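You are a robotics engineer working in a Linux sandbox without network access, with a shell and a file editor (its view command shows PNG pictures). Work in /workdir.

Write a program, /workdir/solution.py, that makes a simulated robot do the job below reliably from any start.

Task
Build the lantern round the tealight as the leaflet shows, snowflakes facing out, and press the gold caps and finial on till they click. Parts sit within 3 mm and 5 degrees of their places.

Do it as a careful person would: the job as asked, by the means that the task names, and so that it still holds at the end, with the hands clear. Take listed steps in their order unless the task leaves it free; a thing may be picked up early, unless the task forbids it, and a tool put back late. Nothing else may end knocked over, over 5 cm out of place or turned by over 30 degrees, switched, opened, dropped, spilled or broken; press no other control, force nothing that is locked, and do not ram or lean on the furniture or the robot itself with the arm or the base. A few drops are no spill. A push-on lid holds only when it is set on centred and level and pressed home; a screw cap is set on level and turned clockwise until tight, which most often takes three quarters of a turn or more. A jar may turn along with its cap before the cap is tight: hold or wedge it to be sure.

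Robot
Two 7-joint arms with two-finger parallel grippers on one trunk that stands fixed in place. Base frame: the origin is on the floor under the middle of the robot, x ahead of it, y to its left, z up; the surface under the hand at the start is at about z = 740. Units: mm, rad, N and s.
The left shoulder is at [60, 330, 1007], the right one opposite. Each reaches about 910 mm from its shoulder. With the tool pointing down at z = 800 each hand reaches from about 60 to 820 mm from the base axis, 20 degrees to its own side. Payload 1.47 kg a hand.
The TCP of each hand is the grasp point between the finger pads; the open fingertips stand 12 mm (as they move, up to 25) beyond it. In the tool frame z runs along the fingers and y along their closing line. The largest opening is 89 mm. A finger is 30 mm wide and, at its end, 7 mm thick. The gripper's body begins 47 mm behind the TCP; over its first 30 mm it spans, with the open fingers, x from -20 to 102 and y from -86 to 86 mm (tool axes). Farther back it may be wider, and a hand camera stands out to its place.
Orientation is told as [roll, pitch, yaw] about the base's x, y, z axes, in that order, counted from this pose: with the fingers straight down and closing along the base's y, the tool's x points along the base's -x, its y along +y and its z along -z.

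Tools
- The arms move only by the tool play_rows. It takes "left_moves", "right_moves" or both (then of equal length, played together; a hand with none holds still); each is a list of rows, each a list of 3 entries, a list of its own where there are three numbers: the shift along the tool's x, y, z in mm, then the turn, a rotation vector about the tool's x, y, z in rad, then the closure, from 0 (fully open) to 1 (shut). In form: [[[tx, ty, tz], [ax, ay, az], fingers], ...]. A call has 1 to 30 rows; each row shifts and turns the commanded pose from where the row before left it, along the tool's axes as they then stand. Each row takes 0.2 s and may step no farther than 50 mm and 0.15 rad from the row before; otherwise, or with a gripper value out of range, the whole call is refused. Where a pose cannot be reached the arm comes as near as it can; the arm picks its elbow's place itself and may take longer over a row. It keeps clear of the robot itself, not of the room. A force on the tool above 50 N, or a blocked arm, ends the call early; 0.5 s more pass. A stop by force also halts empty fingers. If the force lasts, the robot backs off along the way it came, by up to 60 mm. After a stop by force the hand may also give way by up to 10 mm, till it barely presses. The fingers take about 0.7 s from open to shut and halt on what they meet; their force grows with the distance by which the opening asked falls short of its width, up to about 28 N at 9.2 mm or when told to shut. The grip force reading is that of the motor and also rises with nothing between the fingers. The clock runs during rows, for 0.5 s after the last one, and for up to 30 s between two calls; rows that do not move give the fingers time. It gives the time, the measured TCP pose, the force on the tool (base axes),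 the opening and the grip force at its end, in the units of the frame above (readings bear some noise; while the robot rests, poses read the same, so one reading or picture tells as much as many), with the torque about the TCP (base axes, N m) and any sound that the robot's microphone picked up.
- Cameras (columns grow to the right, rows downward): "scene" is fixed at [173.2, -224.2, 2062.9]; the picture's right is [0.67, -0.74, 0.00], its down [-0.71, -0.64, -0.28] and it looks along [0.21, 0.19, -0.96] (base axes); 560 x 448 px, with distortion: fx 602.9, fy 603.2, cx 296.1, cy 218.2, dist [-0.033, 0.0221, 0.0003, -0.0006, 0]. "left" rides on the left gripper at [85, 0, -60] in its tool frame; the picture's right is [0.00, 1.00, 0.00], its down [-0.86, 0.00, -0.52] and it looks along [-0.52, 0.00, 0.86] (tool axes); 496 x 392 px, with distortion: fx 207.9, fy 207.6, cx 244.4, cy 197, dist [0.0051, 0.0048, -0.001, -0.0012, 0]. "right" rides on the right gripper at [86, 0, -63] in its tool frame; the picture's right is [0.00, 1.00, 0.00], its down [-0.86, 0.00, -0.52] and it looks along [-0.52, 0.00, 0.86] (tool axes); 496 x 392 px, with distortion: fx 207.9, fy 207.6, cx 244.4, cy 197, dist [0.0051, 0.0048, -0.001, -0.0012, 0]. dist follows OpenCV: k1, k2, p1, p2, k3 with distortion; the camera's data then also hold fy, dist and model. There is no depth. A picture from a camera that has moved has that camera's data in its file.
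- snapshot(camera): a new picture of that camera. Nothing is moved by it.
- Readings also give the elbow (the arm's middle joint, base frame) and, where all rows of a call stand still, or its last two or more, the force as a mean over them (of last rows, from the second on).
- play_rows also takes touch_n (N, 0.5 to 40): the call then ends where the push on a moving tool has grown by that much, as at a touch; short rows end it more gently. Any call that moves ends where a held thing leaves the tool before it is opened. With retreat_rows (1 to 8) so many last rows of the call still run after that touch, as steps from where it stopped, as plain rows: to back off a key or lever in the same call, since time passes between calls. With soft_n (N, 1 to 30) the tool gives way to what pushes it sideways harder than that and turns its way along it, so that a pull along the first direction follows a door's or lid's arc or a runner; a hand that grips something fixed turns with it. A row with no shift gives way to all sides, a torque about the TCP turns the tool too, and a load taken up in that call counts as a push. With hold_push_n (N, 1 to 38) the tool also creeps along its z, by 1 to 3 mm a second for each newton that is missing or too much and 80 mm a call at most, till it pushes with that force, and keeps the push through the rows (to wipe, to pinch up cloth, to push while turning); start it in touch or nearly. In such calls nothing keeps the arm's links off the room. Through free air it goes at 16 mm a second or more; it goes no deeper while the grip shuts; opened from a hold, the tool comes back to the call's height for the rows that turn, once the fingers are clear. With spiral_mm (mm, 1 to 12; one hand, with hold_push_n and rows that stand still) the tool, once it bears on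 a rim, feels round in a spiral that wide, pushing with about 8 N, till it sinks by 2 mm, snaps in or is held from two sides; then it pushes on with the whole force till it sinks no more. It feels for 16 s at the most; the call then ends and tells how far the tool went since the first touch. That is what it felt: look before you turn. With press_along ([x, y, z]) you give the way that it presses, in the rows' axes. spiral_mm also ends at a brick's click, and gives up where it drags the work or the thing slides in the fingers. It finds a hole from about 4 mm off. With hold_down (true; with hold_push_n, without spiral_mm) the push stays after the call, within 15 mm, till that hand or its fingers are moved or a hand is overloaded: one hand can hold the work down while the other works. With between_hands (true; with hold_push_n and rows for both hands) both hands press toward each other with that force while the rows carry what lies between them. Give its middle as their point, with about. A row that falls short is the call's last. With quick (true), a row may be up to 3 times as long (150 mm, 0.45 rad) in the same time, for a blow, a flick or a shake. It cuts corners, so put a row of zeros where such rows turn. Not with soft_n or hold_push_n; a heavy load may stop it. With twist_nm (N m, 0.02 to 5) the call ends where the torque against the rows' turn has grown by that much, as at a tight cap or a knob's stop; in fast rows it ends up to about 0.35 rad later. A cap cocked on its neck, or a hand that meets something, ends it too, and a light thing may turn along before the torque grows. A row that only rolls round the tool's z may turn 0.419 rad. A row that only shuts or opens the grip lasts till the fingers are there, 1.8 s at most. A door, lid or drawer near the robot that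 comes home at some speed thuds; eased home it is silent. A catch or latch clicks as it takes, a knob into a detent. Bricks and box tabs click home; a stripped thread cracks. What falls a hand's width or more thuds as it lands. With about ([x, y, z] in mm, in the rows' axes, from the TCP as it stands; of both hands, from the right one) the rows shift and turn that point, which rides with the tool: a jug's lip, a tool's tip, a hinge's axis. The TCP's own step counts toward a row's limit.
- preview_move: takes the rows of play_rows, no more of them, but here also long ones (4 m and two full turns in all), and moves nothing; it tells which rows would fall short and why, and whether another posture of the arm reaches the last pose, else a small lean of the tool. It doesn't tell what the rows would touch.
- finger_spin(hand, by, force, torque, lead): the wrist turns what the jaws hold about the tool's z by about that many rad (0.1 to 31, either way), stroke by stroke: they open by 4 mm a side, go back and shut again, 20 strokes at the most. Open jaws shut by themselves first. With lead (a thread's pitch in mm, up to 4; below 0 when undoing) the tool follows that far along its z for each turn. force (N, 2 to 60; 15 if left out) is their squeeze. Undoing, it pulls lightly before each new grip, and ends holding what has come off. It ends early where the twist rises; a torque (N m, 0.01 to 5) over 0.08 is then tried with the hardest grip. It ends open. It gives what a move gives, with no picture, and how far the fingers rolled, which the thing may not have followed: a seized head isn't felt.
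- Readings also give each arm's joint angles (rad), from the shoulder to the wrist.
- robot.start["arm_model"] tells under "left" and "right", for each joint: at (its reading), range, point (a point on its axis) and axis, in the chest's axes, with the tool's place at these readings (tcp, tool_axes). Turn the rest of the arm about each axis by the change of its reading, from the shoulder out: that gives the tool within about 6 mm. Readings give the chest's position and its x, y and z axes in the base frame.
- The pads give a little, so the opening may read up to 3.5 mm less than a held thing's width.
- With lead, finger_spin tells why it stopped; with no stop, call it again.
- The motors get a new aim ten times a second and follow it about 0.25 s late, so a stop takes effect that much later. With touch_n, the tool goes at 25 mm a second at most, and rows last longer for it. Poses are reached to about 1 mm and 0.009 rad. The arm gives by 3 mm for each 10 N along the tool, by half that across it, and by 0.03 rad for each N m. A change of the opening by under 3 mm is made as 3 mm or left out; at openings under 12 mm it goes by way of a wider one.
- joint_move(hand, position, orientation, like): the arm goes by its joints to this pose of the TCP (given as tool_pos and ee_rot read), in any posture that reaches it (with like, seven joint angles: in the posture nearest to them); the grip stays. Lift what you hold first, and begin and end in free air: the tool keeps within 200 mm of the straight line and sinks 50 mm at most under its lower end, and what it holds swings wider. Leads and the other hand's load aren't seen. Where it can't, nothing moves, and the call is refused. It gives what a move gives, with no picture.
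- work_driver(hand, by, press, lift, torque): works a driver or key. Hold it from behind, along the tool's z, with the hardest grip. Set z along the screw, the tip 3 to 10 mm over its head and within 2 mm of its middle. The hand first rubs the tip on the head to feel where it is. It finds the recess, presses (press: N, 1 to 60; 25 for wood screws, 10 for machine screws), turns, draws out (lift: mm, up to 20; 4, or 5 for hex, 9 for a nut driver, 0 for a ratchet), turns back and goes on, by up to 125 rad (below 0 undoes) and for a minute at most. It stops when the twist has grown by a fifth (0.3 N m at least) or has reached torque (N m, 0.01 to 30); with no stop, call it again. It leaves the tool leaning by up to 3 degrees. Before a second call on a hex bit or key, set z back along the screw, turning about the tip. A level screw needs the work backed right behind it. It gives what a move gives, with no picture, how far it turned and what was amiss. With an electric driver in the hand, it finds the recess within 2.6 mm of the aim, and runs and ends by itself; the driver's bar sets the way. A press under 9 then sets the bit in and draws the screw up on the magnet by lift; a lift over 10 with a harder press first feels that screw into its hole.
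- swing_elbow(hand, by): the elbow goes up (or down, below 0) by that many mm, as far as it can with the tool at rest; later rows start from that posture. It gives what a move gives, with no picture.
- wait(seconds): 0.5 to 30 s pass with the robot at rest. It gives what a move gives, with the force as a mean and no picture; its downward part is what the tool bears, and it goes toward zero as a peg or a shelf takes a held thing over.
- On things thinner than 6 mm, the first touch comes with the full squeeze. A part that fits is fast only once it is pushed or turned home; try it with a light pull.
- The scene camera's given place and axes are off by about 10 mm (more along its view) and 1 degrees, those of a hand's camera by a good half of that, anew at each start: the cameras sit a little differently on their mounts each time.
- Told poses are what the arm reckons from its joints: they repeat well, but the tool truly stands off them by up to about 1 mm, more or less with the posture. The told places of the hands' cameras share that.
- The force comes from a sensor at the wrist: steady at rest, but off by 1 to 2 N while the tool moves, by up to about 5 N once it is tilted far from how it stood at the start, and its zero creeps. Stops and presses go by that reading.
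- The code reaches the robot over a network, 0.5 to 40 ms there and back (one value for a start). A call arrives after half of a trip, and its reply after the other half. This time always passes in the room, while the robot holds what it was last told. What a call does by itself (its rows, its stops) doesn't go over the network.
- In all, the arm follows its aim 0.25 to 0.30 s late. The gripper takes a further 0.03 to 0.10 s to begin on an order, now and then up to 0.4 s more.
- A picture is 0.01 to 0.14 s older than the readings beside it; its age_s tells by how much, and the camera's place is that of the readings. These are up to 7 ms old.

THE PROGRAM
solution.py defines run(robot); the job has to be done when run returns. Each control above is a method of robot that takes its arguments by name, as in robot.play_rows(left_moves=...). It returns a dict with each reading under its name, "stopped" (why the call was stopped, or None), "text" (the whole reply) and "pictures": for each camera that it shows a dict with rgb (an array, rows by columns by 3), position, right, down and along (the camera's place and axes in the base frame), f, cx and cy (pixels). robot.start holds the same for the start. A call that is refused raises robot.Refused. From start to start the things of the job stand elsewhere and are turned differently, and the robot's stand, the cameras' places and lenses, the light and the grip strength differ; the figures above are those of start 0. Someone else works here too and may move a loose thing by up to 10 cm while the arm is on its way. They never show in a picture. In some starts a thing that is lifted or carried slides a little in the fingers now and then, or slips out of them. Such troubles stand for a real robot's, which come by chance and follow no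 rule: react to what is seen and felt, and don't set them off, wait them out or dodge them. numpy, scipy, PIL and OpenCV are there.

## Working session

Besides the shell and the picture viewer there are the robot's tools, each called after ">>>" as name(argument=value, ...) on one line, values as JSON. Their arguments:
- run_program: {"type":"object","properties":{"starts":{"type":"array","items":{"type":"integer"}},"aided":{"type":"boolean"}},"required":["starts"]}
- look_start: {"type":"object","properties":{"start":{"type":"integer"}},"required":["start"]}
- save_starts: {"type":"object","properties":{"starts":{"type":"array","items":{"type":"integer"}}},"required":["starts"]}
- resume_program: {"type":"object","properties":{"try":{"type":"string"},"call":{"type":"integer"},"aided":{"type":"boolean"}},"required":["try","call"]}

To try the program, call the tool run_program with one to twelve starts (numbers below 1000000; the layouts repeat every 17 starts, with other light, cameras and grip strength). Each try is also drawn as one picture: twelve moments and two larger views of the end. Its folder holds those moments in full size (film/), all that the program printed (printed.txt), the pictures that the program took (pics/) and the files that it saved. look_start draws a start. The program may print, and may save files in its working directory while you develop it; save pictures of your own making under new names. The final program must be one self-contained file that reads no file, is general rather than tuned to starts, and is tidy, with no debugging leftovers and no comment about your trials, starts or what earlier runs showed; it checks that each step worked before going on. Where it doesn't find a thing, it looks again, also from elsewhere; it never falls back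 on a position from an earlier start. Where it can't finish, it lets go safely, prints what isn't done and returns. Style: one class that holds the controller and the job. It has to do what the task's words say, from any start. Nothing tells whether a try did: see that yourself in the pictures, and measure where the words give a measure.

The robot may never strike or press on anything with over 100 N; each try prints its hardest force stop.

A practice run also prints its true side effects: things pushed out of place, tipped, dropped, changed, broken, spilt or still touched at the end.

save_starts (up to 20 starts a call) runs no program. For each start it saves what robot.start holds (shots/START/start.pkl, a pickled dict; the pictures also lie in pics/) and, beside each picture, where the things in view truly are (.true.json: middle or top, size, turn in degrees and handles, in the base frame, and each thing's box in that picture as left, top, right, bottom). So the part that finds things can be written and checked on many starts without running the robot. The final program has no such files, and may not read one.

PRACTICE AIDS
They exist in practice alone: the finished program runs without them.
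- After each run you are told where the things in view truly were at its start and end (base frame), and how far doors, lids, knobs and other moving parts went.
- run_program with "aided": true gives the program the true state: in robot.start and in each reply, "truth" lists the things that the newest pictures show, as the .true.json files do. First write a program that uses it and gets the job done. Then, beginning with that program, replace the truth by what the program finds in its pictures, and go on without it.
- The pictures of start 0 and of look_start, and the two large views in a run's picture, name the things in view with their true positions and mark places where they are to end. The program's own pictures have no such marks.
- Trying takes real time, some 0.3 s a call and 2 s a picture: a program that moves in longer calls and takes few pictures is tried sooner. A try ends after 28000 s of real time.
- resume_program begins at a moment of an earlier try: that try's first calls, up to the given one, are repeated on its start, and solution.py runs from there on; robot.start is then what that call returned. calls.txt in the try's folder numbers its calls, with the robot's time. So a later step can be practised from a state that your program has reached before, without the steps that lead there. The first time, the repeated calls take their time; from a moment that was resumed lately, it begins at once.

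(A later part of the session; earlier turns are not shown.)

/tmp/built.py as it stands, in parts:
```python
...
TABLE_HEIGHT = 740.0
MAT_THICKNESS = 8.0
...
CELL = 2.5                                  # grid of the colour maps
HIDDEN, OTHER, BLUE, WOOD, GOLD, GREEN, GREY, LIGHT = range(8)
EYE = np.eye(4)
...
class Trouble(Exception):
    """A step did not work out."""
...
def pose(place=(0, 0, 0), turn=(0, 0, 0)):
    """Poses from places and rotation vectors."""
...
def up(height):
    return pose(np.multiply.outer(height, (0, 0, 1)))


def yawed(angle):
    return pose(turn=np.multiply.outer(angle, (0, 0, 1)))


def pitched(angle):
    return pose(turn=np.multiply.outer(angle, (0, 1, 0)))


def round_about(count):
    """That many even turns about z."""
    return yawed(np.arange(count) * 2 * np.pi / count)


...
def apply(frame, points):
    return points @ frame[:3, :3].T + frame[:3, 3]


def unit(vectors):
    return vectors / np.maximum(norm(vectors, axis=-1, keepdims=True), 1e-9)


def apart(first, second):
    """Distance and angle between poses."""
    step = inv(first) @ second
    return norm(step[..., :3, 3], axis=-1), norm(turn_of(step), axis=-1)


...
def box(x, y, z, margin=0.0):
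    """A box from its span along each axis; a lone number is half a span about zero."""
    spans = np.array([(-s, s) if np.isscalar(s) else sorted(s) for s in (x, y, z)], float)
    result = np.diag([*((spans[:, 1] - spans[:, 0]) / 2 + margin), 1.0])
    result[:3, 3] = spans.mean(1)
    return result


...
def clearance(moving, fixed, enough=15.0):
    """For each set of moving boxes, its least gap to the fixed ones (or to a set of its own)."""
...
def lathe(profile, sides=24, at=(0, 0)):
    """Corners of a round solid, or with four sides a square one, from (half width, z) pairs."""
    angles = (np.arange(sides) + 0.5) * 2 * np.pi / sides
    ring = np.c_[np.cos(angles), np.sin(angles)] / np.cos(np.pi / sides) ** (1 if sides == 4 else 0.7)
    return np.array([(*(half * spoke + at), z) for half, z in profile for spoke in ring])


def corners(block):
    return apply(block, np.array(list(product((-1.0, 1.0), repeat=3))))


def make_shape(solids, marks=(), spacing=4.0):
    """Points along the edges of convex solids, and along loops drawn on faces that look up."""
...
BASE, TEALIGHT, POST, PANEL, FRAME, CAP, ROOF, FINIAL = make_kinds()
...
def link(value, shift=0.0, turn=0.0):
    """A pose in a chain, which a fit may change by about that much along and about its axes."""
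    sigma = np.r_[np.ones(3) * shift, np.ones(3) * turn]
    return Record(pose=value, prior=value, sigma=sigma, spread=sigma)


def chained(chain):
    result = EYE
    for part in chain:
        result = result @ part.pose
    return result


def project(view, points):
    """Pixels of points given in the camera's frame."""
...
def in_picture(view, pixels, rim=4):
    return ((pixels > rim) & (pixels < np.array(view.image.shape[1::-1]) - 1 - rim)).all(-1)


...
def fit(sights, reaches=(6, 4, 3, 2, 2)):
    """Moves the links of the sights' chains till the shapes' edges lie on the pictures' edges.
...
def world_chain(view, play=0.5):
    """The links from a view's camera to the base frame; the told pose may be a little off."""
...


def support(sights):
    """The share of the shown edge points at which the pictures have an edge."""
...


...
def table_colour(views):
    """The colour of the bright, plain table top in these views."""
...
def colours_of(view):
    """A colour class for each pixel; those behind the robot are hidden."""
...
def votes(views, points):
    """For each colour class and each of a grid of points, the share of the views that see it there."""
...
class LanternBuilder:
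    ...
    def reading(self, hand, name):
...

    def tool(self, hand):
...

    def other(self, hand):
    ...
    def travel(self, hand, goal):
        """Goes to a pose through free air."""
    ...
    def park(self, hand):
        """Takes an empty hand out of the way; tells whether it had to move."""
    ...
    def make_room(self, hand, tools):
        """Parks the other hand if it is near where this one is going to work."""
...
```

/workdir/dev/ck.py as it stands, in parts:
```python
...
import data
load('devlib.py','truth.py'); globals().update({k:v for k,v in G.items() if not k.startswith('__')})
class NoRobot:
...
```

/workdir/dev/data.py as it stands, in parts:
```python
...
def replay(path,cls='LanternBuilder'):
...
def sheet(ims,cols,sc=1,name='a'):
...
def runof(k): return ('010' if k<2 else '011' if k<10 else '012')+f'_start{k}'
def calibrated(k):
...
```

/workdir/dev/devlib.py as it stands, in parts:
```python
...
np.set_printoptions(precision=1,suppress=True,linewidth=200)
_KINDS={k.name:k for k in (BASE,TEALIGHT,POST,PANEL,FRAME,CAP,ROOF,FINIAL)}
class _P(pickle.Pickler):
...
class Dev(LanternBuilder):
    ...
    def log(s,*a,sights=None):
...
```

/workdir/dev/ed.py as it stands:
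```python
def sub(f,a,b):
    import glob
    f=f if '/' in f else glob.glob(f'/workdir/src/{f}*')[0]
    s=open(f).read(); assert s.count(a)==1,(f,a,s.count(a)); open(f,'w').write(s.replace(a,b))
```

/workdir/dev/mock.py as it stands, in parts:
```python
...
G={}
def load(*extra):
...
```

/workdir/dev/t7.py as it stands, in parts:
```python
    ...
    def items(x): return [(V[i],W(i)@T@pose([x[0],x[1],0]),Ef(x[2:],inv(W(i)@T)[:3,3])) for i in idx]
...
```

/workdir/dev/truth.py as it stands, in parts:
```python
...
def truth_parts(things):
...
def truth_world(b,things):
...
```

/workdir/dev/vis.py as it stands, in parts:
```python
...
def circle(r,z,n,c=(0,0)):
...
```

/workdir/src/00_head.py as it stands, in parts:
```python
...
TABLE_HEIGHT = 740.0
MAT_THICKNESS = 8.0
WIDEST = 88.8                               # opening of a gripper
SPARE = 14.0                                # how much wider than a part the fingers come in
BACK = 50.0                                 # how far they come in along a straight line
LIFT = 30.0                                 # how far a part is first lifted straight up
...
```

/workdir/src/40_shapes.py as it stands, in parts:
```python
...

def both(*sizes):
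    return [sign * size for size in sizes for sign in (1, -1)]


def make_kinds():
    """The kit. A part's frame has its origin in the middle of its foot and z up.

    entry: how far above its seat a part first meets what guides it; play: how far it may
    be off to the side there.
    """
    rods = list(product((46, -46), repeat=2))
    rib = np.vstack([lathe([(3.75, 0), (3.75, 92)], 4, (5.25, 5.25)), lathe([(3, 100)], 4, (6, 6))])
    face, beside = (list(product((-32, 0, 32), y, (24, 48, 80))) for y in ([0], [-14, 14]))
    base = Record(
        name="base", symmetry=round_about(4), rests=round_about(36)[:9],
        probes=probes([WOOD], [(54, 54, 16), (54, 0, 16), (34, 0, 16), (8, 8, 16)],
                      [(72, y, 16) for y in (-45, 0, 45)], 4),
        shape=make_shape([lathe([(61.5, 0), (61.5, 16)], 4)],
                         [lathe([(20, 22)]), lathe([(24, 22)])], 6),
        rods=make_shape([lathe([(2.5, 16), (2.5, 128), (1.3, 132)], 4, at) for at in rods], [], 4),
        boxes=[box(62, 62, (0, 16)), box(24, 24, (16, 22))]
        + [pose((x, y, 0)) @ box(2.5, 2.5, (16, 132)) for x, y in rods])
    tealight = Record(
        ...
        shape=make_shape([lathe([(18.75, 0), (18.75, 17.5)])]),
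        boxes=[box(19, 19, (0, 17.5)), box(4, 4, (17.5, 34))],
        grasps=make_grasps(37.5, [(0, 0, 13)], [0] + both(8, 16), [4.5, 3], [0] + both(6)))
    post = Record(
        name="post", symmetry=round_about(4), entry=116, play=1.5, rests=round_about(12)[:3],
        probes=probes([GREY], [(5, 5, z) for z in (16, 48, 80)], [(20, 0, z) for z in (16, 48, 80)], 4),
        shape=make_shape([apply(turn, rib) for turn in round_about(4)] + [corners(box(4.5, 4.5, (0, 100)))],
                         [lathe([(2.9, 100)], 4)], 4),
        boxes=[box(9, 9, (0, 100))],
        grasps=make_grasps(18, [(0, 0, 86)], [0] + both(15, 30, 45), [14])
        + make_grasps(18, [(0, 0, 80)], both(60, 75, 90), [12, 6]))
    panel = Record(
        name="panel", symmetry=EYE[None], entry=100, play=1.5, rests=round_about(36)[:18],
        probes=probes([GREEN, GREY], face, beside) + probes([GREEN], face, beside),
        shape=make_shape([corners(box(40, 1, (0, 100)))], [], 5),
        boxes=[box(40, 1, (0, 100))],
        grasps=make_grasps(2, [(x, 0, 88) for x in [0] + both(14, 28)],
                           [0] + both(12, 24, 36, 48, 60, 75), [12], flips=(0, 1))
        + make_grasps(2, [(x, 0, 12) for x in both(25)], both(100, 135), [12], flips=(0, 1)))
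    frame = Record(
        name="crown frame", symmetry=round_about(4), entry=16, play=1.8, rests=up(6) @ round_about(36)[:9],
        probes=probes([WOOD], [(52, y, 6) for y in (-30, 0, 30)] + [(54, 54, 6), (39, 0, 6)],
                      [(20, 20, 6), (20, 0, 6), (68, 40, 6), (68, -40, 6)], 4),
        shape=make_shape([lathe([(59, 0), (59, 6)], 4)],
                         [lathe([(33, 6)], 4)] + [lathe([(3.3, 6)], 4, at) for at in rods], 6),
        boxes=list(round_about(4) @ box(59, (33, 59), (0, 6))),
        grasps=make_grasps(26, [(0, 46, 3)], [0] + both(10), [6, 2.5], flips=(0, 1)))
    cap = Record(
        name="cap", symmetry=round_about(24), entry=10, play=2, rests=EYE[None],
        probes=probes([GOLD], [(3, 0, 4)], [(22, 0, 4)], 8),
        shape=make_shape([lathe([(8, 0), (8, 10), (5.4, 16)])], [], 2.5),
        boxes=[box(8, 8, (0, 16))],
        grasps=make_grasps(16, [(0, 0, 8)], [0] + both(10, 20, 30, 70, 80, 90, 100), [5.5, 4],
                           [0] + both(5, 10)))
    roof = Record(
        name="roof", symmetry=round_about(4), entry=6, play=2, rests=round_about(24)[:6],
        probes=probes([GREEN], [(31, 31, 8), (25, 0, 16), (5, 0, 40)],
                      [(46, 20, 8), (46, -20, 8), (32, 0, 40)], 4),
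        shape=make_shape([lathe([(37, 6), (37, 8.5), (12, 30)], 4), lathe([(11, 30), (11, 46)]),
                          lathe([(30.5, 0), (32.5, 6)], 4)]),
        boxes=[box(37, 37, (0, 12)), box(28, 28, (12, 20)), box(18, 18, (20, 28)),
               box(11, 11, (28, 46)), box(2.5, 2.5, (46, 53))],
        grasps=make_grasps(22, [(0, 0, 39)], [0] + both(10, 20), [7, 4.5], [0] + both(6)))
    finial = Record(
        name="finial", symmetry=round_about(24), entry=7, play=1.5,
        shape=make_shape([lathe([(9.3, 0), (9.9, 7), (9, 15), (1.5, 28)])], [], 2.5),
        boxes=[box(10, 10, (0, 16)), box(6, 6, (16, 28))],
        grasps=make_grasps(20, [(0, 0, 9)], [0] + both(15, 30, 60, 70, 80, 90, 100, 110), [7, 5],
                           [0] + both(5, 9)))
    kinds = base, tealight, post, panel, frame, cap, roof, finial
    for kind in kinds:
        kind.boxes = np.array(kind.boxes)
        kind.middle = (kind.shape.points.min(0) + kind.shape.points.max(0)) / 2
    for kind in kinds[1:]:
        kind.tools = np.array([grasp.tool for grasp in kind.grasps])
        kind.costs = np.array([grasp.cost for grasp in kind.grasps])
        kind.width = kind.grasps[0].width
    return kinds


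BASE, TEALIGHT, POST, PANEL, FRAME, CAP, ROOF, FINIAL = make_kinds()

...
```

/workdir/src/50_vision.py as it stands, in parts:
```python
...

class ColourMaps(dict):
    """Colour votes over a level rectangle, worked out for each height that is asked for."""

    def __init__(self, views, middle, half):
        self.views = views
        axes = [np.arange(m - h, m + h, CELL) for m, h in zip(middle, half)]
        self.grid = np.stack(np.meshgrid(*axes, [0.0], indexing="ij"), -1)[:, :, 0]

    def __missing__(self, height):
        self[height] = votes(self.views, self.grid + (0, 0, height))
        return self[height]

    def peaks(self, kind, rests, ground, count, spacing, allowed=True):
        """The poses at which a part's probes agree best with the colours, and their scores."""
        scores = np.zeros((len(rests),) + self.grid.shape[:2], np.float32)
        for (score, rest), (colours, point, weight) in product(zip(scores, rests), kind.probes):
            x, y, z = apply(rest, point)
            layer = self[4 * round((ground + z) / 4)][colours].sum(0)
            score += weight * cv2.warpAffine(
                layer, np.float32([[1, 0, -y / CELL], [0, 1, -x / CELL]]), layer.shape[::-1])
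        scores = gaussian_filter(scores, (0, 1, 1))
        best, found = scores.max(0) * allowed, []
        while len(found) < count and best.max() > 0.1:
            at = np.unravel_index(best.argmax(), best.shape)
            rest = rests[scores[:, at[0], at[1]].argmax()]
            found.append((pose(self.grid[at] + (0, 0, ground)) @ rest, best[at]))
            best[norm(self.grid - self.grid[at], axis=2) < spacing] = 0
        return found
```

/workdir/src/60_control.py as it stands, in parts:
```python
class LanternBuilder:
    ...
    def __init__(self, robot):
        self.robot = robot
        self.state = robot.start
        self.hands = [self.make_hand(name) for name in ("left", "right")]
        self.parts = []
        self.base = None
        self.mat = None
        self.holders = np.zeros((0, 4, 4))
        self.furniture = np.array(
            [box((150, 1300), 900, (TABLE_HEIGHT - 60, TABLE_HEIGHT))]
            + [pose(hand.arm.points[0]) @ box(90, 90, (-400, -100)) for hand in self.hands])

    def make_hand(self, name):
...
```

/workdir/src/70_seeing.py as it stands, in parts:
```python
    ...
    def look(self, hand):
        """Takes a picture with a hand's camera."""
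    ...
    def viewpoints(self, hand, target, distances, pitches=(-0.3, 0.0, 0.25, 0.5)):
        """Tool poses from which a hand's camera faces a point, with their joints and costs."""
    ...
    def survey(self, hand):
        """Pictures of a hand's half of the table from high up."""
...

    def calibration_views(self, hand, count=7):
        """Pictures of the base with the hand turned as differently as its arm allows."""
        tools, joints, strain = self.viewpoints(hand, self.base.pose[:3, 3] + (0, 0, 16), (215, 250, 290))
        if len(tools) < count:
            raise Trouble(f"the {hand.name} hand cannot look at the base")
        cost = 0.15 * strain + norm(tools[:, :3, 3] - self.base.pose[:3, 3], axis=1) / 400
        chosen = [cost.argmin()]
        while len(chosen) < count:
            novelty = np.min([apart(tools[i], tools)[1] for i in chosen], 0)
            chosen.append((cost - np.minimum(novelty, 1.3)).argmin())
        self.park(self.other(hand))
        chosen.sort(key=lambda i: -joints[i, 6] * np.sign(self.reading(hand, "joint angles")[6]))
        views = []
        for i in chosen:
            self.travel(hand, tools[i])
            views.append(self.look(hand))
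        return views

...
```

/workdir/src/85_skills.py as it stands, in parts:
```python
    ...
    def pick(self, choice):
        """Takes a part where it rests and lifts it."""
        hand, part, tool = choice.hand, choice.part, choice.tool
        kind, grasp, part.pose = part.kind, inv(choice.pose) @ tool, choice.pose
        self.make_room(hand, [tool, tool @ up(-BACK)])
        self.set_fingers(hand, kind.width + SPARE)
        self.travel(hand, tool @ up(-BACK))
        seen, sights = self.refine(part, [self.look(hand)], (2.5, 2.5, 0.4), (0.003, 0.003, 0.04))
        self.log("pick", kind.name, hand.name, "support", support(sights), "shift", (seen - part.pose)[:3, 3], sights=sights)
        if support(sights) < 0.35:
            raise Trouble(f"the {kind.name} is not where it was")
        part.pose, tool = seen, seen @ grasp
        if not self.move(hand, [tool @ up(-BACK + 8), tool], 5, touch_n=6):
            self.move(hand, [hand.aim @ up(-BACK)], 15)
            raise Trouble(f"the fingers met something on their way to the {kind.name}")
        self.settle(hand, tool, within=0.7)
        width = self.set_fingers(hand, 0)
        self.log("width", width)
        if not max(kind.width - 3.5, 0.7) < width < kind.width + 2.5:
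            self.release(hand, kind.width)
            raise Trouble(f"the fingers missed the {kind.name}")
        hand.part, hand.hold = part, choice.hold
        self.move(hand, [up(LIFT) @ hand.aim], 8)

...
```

View /workdir/pics/a.png

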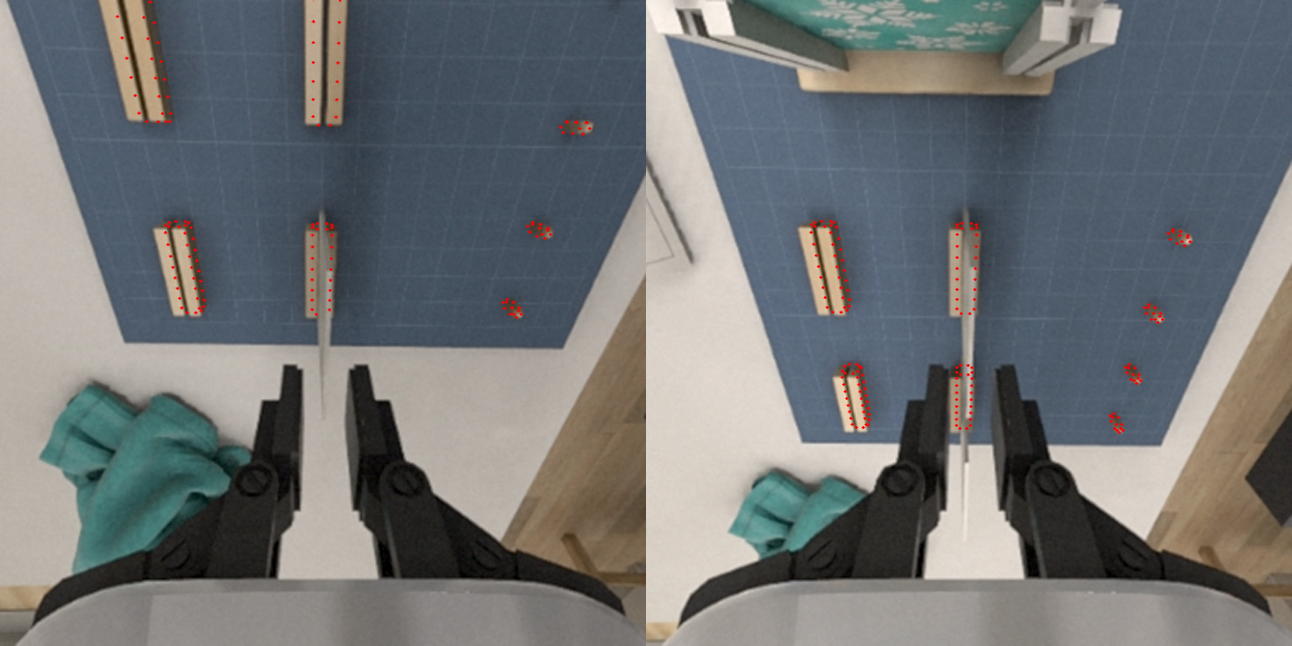

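```bash
cd /workdir/dev; python - <<'E'
from ed import sub
sub('00','MAT_THICKNESS = 8.0\n','MAT_THICKNESS = 8.0\nMAT_HALF = (170.0, 340.0)\nLEAFLET_LEAN = 0.52\n')
sub('40','''def both(*sizes):''','''def lying(middle, height, tilt=90, headings=12):
    """Poses of a part on its side, with a point of its axis that high over the origin."""
    return up(height) @ round_about(headings) @ pitched(np.radians(tilt)) @ up(-middle)


def both(*sizes):''')
sub('40','''    base = Record(
''','''    mat = Record(name="mat", shape=make_shape([corners(box(*MAT_HALF, (0, MAT_THICKNESS)))], [], 15),
                 boxes=[box(*MAT_HALF, (0, MAT_THICKNESS))])
    base = Record(
''')
sub('40','''        boxes=[box(9, 9, (0, 100))],
''','''        boxes=[box(9, 9, (0, 100))], stand=box(2.5, 2.5, (0, 20)),
''')
sub('40','''        boxes=[box(40, 1, (0, 100))],
''','''        boxes=[box(40, 1, (0, 100))], stand=box(30, 9.5, (0, 15)), face=np.array(face, float),
''')
sub('40','''[0] + both(10), [6, 2.5], flips''','''[0] + both(10), [2.2], flips''')
sub('40','''play=2, rests=EYE[None],
        probes=probes([GOLD], [(3, 0, 4)], [(22, 0, 4)], 8),
        shape=make_shape([lathe([(8, 0), (8, 10), (5.4, 16)])], [], 2.5),''','''play=2,
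        rests=[EYE, up(16) @ pitched(np.pi), *lying(8, 8)],
        probes=probes([GOLD], [(3, 0, 4)], [(22, 0, 4)], 8),
        shape=make_shape([lathe([(8, 0), (8, 10), (5.4, 16)])], [lathe([(3.7, 0)], 12)], 2.5),''')
sub('40','''entry=7, play=1.5,
''','''entry=7, play=1.5,
        rests=[EYE, *lying(11, 9.9), *lying(11, 9.5, 108)],
''')
sub('40','kinds = base, tealight','kinds = mat, base, tealight')
sub('40','kinds[1:]','kinds[2:]')
sub('40','BASE, TEALIGHT, POST, PANEL, FRAME, CAP, ROOF, FINIAL = ','MAT, BASE, TEALIGHT, POST, PANEL, FRAME, CAP, ROOF, FINIAL = ')
sub('/workdir/dev/devlib.py','(BASE,TEALIGHT','(MAT,BASE,TEALIGHT')
sub('50','''class ColourMaps(dict):''','''def gold_overlap(sights):
    """How well a round part's silhouettes and the gold around them cover each other."""
    common = either = 0
    for sight in sights:
        pixels = project(sight.view, apply(chained(sight.chain), sight.shape.points))
        colours = colours_of(sight.view)
        inside = np.zeros(colours.shape, np.uint8)
        cv2.fillConvexPoly(inside, cv2.convexHull(np.int32(pixels * 16)), 1, shift=4)
        around = cv2.dilate(inside, None, iterations=6) > 0
        common += (inside & (colours == GOLD)).sum()
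        either += (around & (colours != HIDDEN) & ((inside > 0) | (colours == GOLD))).sum()
    return common / (either + 1)


class ColourMaps(dict):''')
sub('50','''    def peaks(self''','''    def patches(self, mask):
        """Area, pose and half sizes of the rectangle round each patch of a mask."""
        found = []
        for contour in cv2.findContours(mask.astype(np.uint8), cv2.RETR_EXTERNAL, cv2.CHAIN_APPROX_NONE)[0]:
            middle, sizes, angle = cv2.minAreaRect(np.float32(self.grid[contour[:, 0, 1], contour[:, 0, 0], :2]))
            quarters = round(angle / 90)
            found.append((cv2.contourArea(contour) * CELL ** 2,
                          pose((*middle, 0)) @ yawed(np.radians(angle - 90 * quarters)),
                          np.roll(sizes, quarters) / 2))
        return sorted(found, key=lambda patch: -patch[0])

    def peaks(self''')
s=open('/workdir/src/70_seeing.py').read()
a=s.index('    def calibration_views(')
s=s[:a]+'''    def circle(self, hand, target, distances, count):
        """Pictures of a point with the hand turned as differently as its arm allows."""
        tools, joints, strain = self.viewpoints(hand, target, distances)
        if len(tools) < count:
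            return []
        cost = 0.15 * strain + norm(tools[:, :3, 3] - target, axis=1) / 400
        chosen = [cost.argmin()]
        while len(chosen) < count:
            novelty = np.min([apart(tools[i], tools)[1] for i in chosen], 0)
            chosen.append((cost - np.minimum(novelty, 1.3)).argmin())
        chosen.sort(key=lambda i: -joints[i, 6] * np.sign(self.reading(hand, "joint angles")[6]))
        self.make_room(hand, tools[chosen])
        views = []
        for i in chosen:
            with suppress(Trouble):
                self.travel(hand, tools[i])
                views.append(self.look(hand))
        return views

    def refine(self, part, views, shift, turn, reaches=(6, 4, 3, 2, 2)):
        """Fits a part that no hand holds to the views; returns the sights."""
        middle = pose(apply(part.pose, part.kind.middle))
        chain = [link(middle, shift, turn), link(inv(middle) @ part.pose)]
        sights = [self.sight(view, part.kind.shape, world_chain(view, 0.5 * (len(views) > 1)) + chain, [part])
                  for view in views]
        fit(sights, reaches)
        part.pose = chained(chain)
        return sights
'''
open('/workdir/src/70_seeing.py','w').write(s)
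sub('85','''        seen, sights = self.refine(part, [self.look(hand)], (2.5, 2.5, 0.4), (0.003, 0.003, 0.04))
''','''        sights = self.refine(part, [self.look(hand)], (2, 2, 0.4), (0.003, 0.003, 0.04))
''')
sub('85','(seen - part.pose)[:3, 3]','(part.pose - choice.pose)[:3, 3]')
sub('85','part.pose, tool = seen, seen @ grasp','tool = part.pose @ grasp')
sub('60','''        self.furniture = np.array(
            [box((150, 1300), 900, (TABLE_HEIGHT - 60, TABLE_HEIGHT))]
            + [pose(hand.arm.points[0]) @ box(90, 90, (-400, -100)) for hand in self.hands])
''','''        self.furnish([box((250, 1000), 700, (TABLE_HEIGHT, TABLE_HEIGHT + 160))])

    def furnish(self, boxes, height=TABLE_HEIGHT):
        """Sets what the arms keep clear of: the table, the robot's stand and these boxes."""
        stand = [pose(hand.arm.points[0]) @ box(90, 90, (-400, -100)) for hand in self.hands]
        self.furniture = np.array([box((150, 1300), 900, (height - 60, height))] + stand + boxes)
''')
E
cat > ../src/75_finding.py <<'E'

    # ------------------------------------------------------------ finding things

    def on_mat(self, points, margin=0.0):
        return (abs(apply(inv(self.mat.pose), points)[..., :2]) < np.add(MAT_HALF, margin)).all(-1)

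    def ground(self, point):
        """The height of the mat or the table under a point."""
        return self.mat.pose[2, 3] + MAT_THICKNESS * self.on_mat(point)

    def nearest(self, views, point, count):
        """Those views that show a point from nearest by."""
        seen = [(apply(chained(world_chain(view)), point), view) for view in views]
        seen = [(norm(at), view) for at, view in seen if at[2] > 20 and in_picture(view, project(view, at), 20)]
        return [view for _, view in sorted(seen, key=lambda pair: pair[0])[:count]]

    def find_leaflet(self, views):
        """The box of the leaflet: in the leaning plane behind the mat where its colours agree best."""
        across, behind = np.arange(-450, 451, 5.0), np.arange(0, 150, 4.0)
        page = np.stack(np.meshgrid([0.0], across, np.arange(20, 300, 6.0), indexing="ij"), -1)[0]
        foot, lean = self.mat.pose @ pose((MAT_HALF[0], 0, 0)), pitched(LEAFLET_LEAN)
        colour = np.array([(votes(views, apply(foot @ pose((gap, 0, 0)) @ lean, page))[[GREEN, WOOD]] ** 3).sum((0, 2))
                           for gap in behind])
        planes = list(product(behind, np.arange(-0.25, 0.25, 0.01)))
        rows = np.array([np.round((gap - slope * across) / 4) for gap, slope in planes], int)
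        agreed = colour[rows.clip(0, len(behind) - 1), np.arange(len(across))]
        best = agreed.sum(1).argmax()
        middle = np.average(across, weights=agreed[best] ** 2 + 1e-6)
        gap, slope = planes[best]
        return foot @ pose((gap, 0, 0)) @ yawed(slope) @ lean @ box((-5, 150), (middle - 245, middle + 265), (0, 340))

    def map_room(self, views, height):
        """Finds the mat, the leaflet behind it and the cloth beside it; returns the colour maps."""
        maps = ColourMaps(views, (600, 0), (400, 640))
        patches = maps.patches(maps[height + MAT_THICKNESS][BLUE] > 0.5)
        if not patches or (abs(patches[0][2] - MAT_HALF) > 40).any():
            raise Trouble("the mat is not to be seen")
        self.mat = Record(kind=MAT, pose=up(height) @ patches[0][1])
        leaflet = self.find_leaflet(views)
        beside = ~self.on_mat(maps.grid, 25) & (apply(inv(leaflet), maps.grid)[..., 0] < -1.3)
        cloths = [up(height) @ place @ box(*half, (0, 60), 10)
                  for area, place, half in maps.patches(beside & (maps[height + 20][GREEN] > 0.5)) if area > 2500]
        self.furnish([leaflet] + cloths, height)
        return maps

    def candidates(self, kind, rests, maps, count):
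        """Poses on the mat and on the table at which the colours hint at a part, the best first."""
        found, on_mat = [], self.on_mat(maps.grid)
        for height, allowed in ((MAT_THICKNESS, on_mat), (0, ~on_mat & self.on_mat(maps.grid, 130))):
            found += maps.peaks(kind, rests, self.mat.pose[2, 3] + height, count, 22, allowed)
        return sorted(found, key=lambda peak: -peak[1])[:count]

    def free(self, part):
        """Whether a part would be clear of all others."""
        others = [other.pose @ other.kind.boxes for other in self.parts if other is not part]
        return clearance((part.pose @ part.kind.boxes)[None], np.concatenate(others))[0] > -5

    def find(self, kind, maps, count):
        """Looks for that many parts of a kind, and adds those that it finds to the known ones."""
        found = []
        for start, score in self.candidates(kind, kind.rests, maps, 2 * count + 1):
            part = Record(kind=kind, pose=start, seat=None)
            views = self.nearest(maps.views, apply(start, kind.middle), 12)
            if views and self.free(part):
                sights = self.refine(part, views, (4, 4, 0.4), (0.002, 0.002, 0.1), (4, 3, 3, 2, 2, 2))
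                found.append((score + support(sights), part))
                self.log("cand", kind.name, start[:3, 3], float(score), support(sights))
        for score, part in sorted(found, key=lambda pair: -pair[0]):
            if count and score > 0.8 and self.free(part):
                if kind is PANEL:
                    self.face_snowflakes(part, maps.views)
                self.parts.append(part)
                count -= 1

    def face_snowflakes(self, panel, views):
        """Turns a panel's pose so that its y points to the green side with the snowflakes."""
        green = 0
        for view in views:
            eye = inv(chained(world_chain(view)) @ panel.pose)[:3, 3] - PANEL.middle
            shares = votes([view], apply(panel.pose, PANEL.face[None])).mean((1, 2))
            green += (shares[GREEN] - shares[GREY] - shares[LIGHT]) * unit(eye)[1] ** 3
        self.log("green", float(green))
        if green < 0:
            panel.pose = panel.pose @ yawed(np.pi)

    def find_gold(self, maps, count):
        """Looks closely at gold spots till it knows that many more caps or finials."""
        spots = [start[:3, 3] for start, _ in self.candidates(CAP, EYE[None], maps, count + 3)]
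        views = []
        for spot in spots:
            if count and self.free(Record(kind=CAP, pose=pose(spot))):
                close = [view for view in self.nearest(views, spot, 3) if norm(view.tool[:3, 3] - spot) < 120]
                for hand in sorted(self.hands, key=lambda hand: norm(hand.arm.points[0] - spot)):
                    if len(close) < 3:
                        close += self.circle(hand, spot + (0, 0, 8), (160, 190), 3)
                views += close
                part = self.identify(spot, close)
                if part and self.free(part):
                    self.parts.append(part)
                    count -= 1

    def identify(self, spot, views):
        """The gold part at a spot: the kind, and the way it rests, that fit the views best."""
        def trial(kind, start, reaches):
            part = Record(kind=kind, pose=start, seat=None)
            sights = self.refine(part, views, (3, 3, 0.4), (0.02, 0.02, 0.25), reaches)
            return support(sights) + 2 * gold_overlap(sights), part, sights

        if not views:
            return None
        trials = [trial(kind, pose(spot) @ rest, (6, 4, 3)) for kind in (CAP, FINIAL) for rest in kind.rests]
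        trials = [trial(part.kind, part.pose, (3, 2, 2)) for _, part, _ in sorted(trials, key=lambda t: -t[0])[:8]]
        score, part, sights = max(trials, key=lambda t: t[0])
        self.log("gold", spot, *[f"{p.kind.name[0]}{np.degrees(np.arccos(p.pose[2,2])):.0f}/{np.degrees(np.arctan2(p.pose[1,2],p.pose[0,2])):.0f}:{s:.2f}" for s, p, _ in sorted(trials, key=lambda t: -t[0])], sights=sights)
        return part if score > 1.4 else None

    def calibrate(self):
        """Finds the base, and from it how each camera truly sits on its hand; returns the views."""
        left, right = self.hands
        self.park(left)
        views = self.survey(right) + self.survey(left)
        for hand in self.hands:
            hand.white = table_colour([view for view in views if view.hand is hand])
        found = self.candidates(BASE, BASE.rests, self.map_room(views, TABLE_HEIGHT), 1)
        if not found:
            raise Trouble("the base is not to be seen")
        self.base = Record(kind=BASE, pose=found[0][0], seat=EYE)
        self.parts = [self.base]
        self.furniture = np.concatenate([self.furniture, [self.mat.pose @ box(*MAT_HALF, (0, 108))]])
        close = [view for hand in (right, left)
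                 for view in self.circle(hand, self.base.pose[:3, 3] + (0, 0, 16), (215, 250, 290), 7)]
        sights = self.refine(self.base, close, (15, 15, 3), (0.001, 0.001, 0.1), (16, 12, 8, 6, 4, 3, 2, 2))
        self.log("base", self.base.pose[:3, 3], len(close), support(sights))
        if len(close) < 10 or support(sights) < 0.6:
            raise Trouble("the base is not seen well enough")
        for hand in self.hands:
            hand.camera = link(hand.camera.pose)
        for view in views:
            view.colours = None
        return views + close

    def take_stock(self, views):
        """Finds the room and the parts, and notes the stands that the posts and panels leave behind."""
        maps = self.map_room(views, self.base.pose[2, 3] - MAT_THICKNESS)
        self.refine(self.mat, views, (4, 4, 0.2), (0.0005, 0.0005, 0.02), (4, 3, 2, 2))
        self.furniture = np.concatenate([self.furniture, self.mat.pose @ MAT.boxes])
        maps = ColourMaps(views, self.mat.pose[:2, 3], np.add(MAT_HALF, 130))
        for kind, count in ((FRAME, 1), (ROOF, 1), (TEALIGHT, 1), (POST, 4), (PANEL, 4)):
            self.find(kind, maps, count)
        self.holders = np.array([part.pose @ part.kind.stand for part in self.parts if part.kind in (POST, PANEL)])
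        self.find_gold(maps, 5)
E
cat > t.py <<'E'
from data import *
import time,sys
load('truth.py'); globals().update({k:v for k,v in G.items() if not k.startswith('__')})
np.set_printoptions(precision=1)
def cmp(b,truth):
    out=[]
    tp=truth_parts(truth)
    for p in b.parts[1:]:
        q=min([q for q in tp if q.kind is p.kind],key=lambda q:norm((q.pose-p.pose)[:3,3]))
        d,a=apart(q.pose@p.kind.symmetry,p.pose); a=a.min() if len(p.kind.symmetry)<24 else 0
        out.append(f"{p.kind.name[:3]} {d[0]:.1f}/{np.degrees(a):.0f}")
    return ' '.join(out)
for k in map(int,sys.argv[1:]) if len(sys.argv)>1 else range(17):
    b,views,d=replay(runof(k)); t0=time.time(); L=[]
    b.log=lambda *a,**kw:L.append(a); b.park=lambda h:0
    b.survey=lambda h:[v for v in views[:8] if v.hand is h]
    b.circle=lambda h,*a:[v for v in views[8:] if v.hand is h]
    b.find_gold=lambda m,c:L.append(('gold',[round(float(s),2) for _,s in b.candidates(CAP,EYE[None],m,7)]))
    try: b.take_stock(b.calibrate())
    except Trouble as t: print(k,t); continue
    print(k,'mat',(b.mat.pose-b.base.pose)[:3,3],len(b.furniture)-5,cmp(b,d['truth']),[round(a[1],1) for a in L if a[0]=='green'],round(time.time()-t0))
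    if len(sys.argv)>1:
        for a in L: print('  ',*[round(x,2) if isinstance(x,float) else x for x in a])
E
python t.py
```

```text
0 mat [-40.1  -0.1  -8.2] 0 cro 0.4/0 roo 0.7/0 tea 0.4/0 pos 1.7/9 pos 2.7/28 pos 1.4/24 pos 1.5/32 pan 198.5/87 pan 196.4/90 pan 191.7/90 pan 0.5/0 [-2.3, -2.3, -1.4, 0.4] 8
1 mat [-40.2   0.1  -8.3] 0 cro 1.3/0 roo 1.8/0 tea 0.9/0 pos 1.2/0 pos 1.0/30 pos 1.3/1 pos 1.4/14 pan 1.1/0 pan 197.8/93 pan 192.1/90 pan 0.9/0 [0.8, -0.5, -0.8, 0.3] 8
2 mat [-40.1  -0.2  -8.3] 0 cro 0.6/0 roo 1.3/0 tea 0.6/0 pos 0.4/0 pos 0.3/0 pos 1.2/25 pos 1.6/29 pan 202.6/91 pan 193.5/92 pan 190.5/89 pan 206.3/91 [-2.5, -2.6, -2.3, -2.1] 8
3 mat [-40.   -0.6  -8.2] 0 cro 0.8/0 roo 1.5/0 tea 0.7/0 pos 1.5/1 pos 0.6/6 pos 2.1/20 pos 3.5/31 pan 191.6/91 pan 200.9/94 pan 208.8/89 pan 190.4/92 [-2.7, -2.3, -2.1, -2.2] 7
4 mat [-40.1  -0.2  -8.2] 0 cro 1.3/0 roo 1.7/0 tea 1.1/0 pos 0.5/1 pos 0.7/1 pos 1.4/1 pos 0.7/25 pan 193.5/93 pan 193.0/88 pan 0.9/1 pan 190.7/93 [-1.7, -1.8, 0.4, -1.4] 7
5 mat [-40.   -0.4  -8.3] 0 cro 1.4/1 roo 0.9/0 tea 0.6/0 pos 2.2/15 pos 0.6/23 pos 1.3/28 pos 1.2/27 pan 198.7/93 pan 193.1/94 pan 192.9/89 pan 208.0/90 [-2.4, -2.5, -2.0, -1.9] 8
6 mat [-40.1  -0.3  -8.3] 0 cro 1.3/0 roo 0.5/0 tea 0.4/0 pos 1.4/24 pos 0.9/30 pos 1.2/34 pos 2.1/24 pan 199.9/92 pan 192.1/93 pan 0.8/0 pan 207.4/89 [-2.3, -2.7, 0.5, -2.0] 9
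7 mat [-40.3  -0.6  -8.2] 0 cro 0.8/0 roo 0.8/0 tea 1.1/0 pos 0.9/0 pos 0.7/1 pos 3.1/33 pos 0.4/30 pan 1.4/0 pan 192.2/91 pan 197.1/90 pan 1.0/1 [0.3, -1.9, -1.8, 0.6] 9
8 mat [-40.1  -0.6  -8.2] 0 cro 0.8/0 roo 0.7/0 tea 1.2/0 pos 1.0/7 pos 0.7/19 pos 1.0/28 pos 3.3/23 pan 191.8/94 pan 199.2/88 pan 193.7/91 pan 1.1/0 [-2.6, -2.7, -2.0, 0.4] 9
9 mat [-40.5  -0.1  -8.2] 0 cro 1.4/0 roo 1.8/0 tea 1.5/0 pos 1.9/0 pos 1.6/0 pos 1.3/2 pos 1.7/19 pan 1.3/1 pan 1.9/0 pan 193.1/94 pan 1.1/0 [0.4, 0.7, -1.1, 0.2] 8
10 mat [-40.2  -0.3  -8.2] 0 cro 0.9/0 roo 1.1/0 tea 1.0/0 pos 0.8/0 pos 1.0/0 pos 2.6/20 pos 2.7/26 pan 201.1/88 pan 196.1/96 pan 1.2/1 pan 190.0/93 [-1.8, -1.5, 0.8, -1.6] 9
11 mat [-40.3  -0.4  -8.2] 0 cro 0.4/0 roo 1.3/0 tea 0.9/0 pos 0.6/1 pos 0.7/0 pos 0.8/0 pos 1.1/27 pan 0.5/0 pan 198.4/90 pan 0.5/0 pan 1.0/1 [0.2, -1.5, 0.9, 0.4] 9
12 mat [-40.   -0.3  -8.2] 0 cro 0.8/0 roo 1.2/0 tea 0.9/0 pos 3.1/18 pos 0.7/26 pos 2.3/27 pos 3.7/27 pan 189.8/90 pan 199.0/90 pan 1.2/0 pan 200.7/97 [-2.3, -2.5, 0.6, -2.1] 9
13 mat [-40.3  -0.1  -8.2] 0 cro 0.8/0 roo 2.0/0 tea 0.5/0 pos 0.5/1 pos 1.0/0 pos 0.5/4 pos 0.8/29 pan 192.2/89 pan 0.9/0 pan 195.0/91 pan 185.7/90 [-2.2, 0.8, -1.7, -1.7] 8
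14 mat [-39.7  -0.6  -8.2] 0 cro 0.9/0 roo 1.8/0 tea 0.6/0 pos 0.6/0 pos 0.3/0 pos 1.6/20 pos 4.6/25 pan 202.0/90 pan 192.7/93 pan 190.1/92 pan 204.3/90 [-1.9, -2.1, -1.6, -1.4] 9
15 mat [-39.9   0.   -8.3] 0 cro 1.0/0 roo 1.7/0 tea 0.2/0 pos 0.5/0 pos 0.7/0 pos 1.0/1 pos 1.1/25 pan 192.2/90 pan 201.4/90 pan 191.4/89 pan 206.4/89 [-2.7, -2.5, -2.3, -2.0] 9
16 mat [-40.2  -0.3  -8.2] 0 cro 0.8/0 roo 1.3/0 tea 0.4/0 pos 0.5/0 pos 0.5/0 pos 2.1/27 pos 1.7/25 pan 1.6/0 pan 189.8/91 pan 195.2/92 pan 196.8/83 [0.7, -1.3, -1.4, -1.6] 9
```

```bash
cd /workdir/dev; python t.py 2 | grep -v -E "crown|roof|tea"; cat > t2.py <<'E'
from data import *
load('truth.py'); globals().update({k:v for k,v in G.items() if not k.startswith('__')})
b,views,d=calibrated(2); truth_world(b,d['truth'])
for h in b.hands: h.white=table_colour([v for v in views[:8] if v.hand is h])
pal=np.array([(0,0,0),(255,0,255),(0,0,255),(220,160,90),(255,230,0),(0,200,0),(110,110,110),(255,255,255)],np.uint8)
vs=[views[i] for i in (4,5,6,7)]
sheet([v.rgb for v in vs]+[pal[colours_of(v)] for v in vs],4,0.7)
E
python t2.py
```

```text
   base [ 560.1 -119.7  748.2] 14 0.88
   cand post [ 227.5 -579.9  739.9] 0.61 0.05
   cand post [405.  180.1 747.9] 0.57 0.53
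   cand post [405.   67.6 747.9] 0.56 0.77
   cand post [405.  125.1 747.9] 0.51 0.55
   cand post [405.   12.6 747.9] 0.5 0.82
   cand post [ 312.5 -582.4  739.9] 0.48 0.11
   cand post [227.5 -24.9 739.9] 0.47 0.11
   cand post [227.5  -2.4 739.9] 0.46 0.09
   cand post [ 227.5 -199.9  739.9] 0.46 0.14
   cand panel [687.5 347.6 739.9] 1.14 0.4
   cand panel [662.5 345.1 739.9] 1.12 0.4
   cand panel [640.  342.6 739.9] 1.05 0.37
   cand panel [710.  345.1 739.9] 1.03 0.38
   cand panel [617.5 347.6 739.9] 0.89 0.36
   cand panel [732.5 345.1 739.9] 0.8 0.34
   cand panel [630.  320.1 739.9] 0.72 0.41
   cand panel [537.5  37.6 747.9] 0.69 0.69
   cand panel [652.5 322.6 739.9] 0.66 0.45
   green -2.54
   green -2.64
   green -2.26
   green -2.05
   gold [0.72, 0.67, 0.64, 0.62, 0.57, 0.37, 0.15]
```

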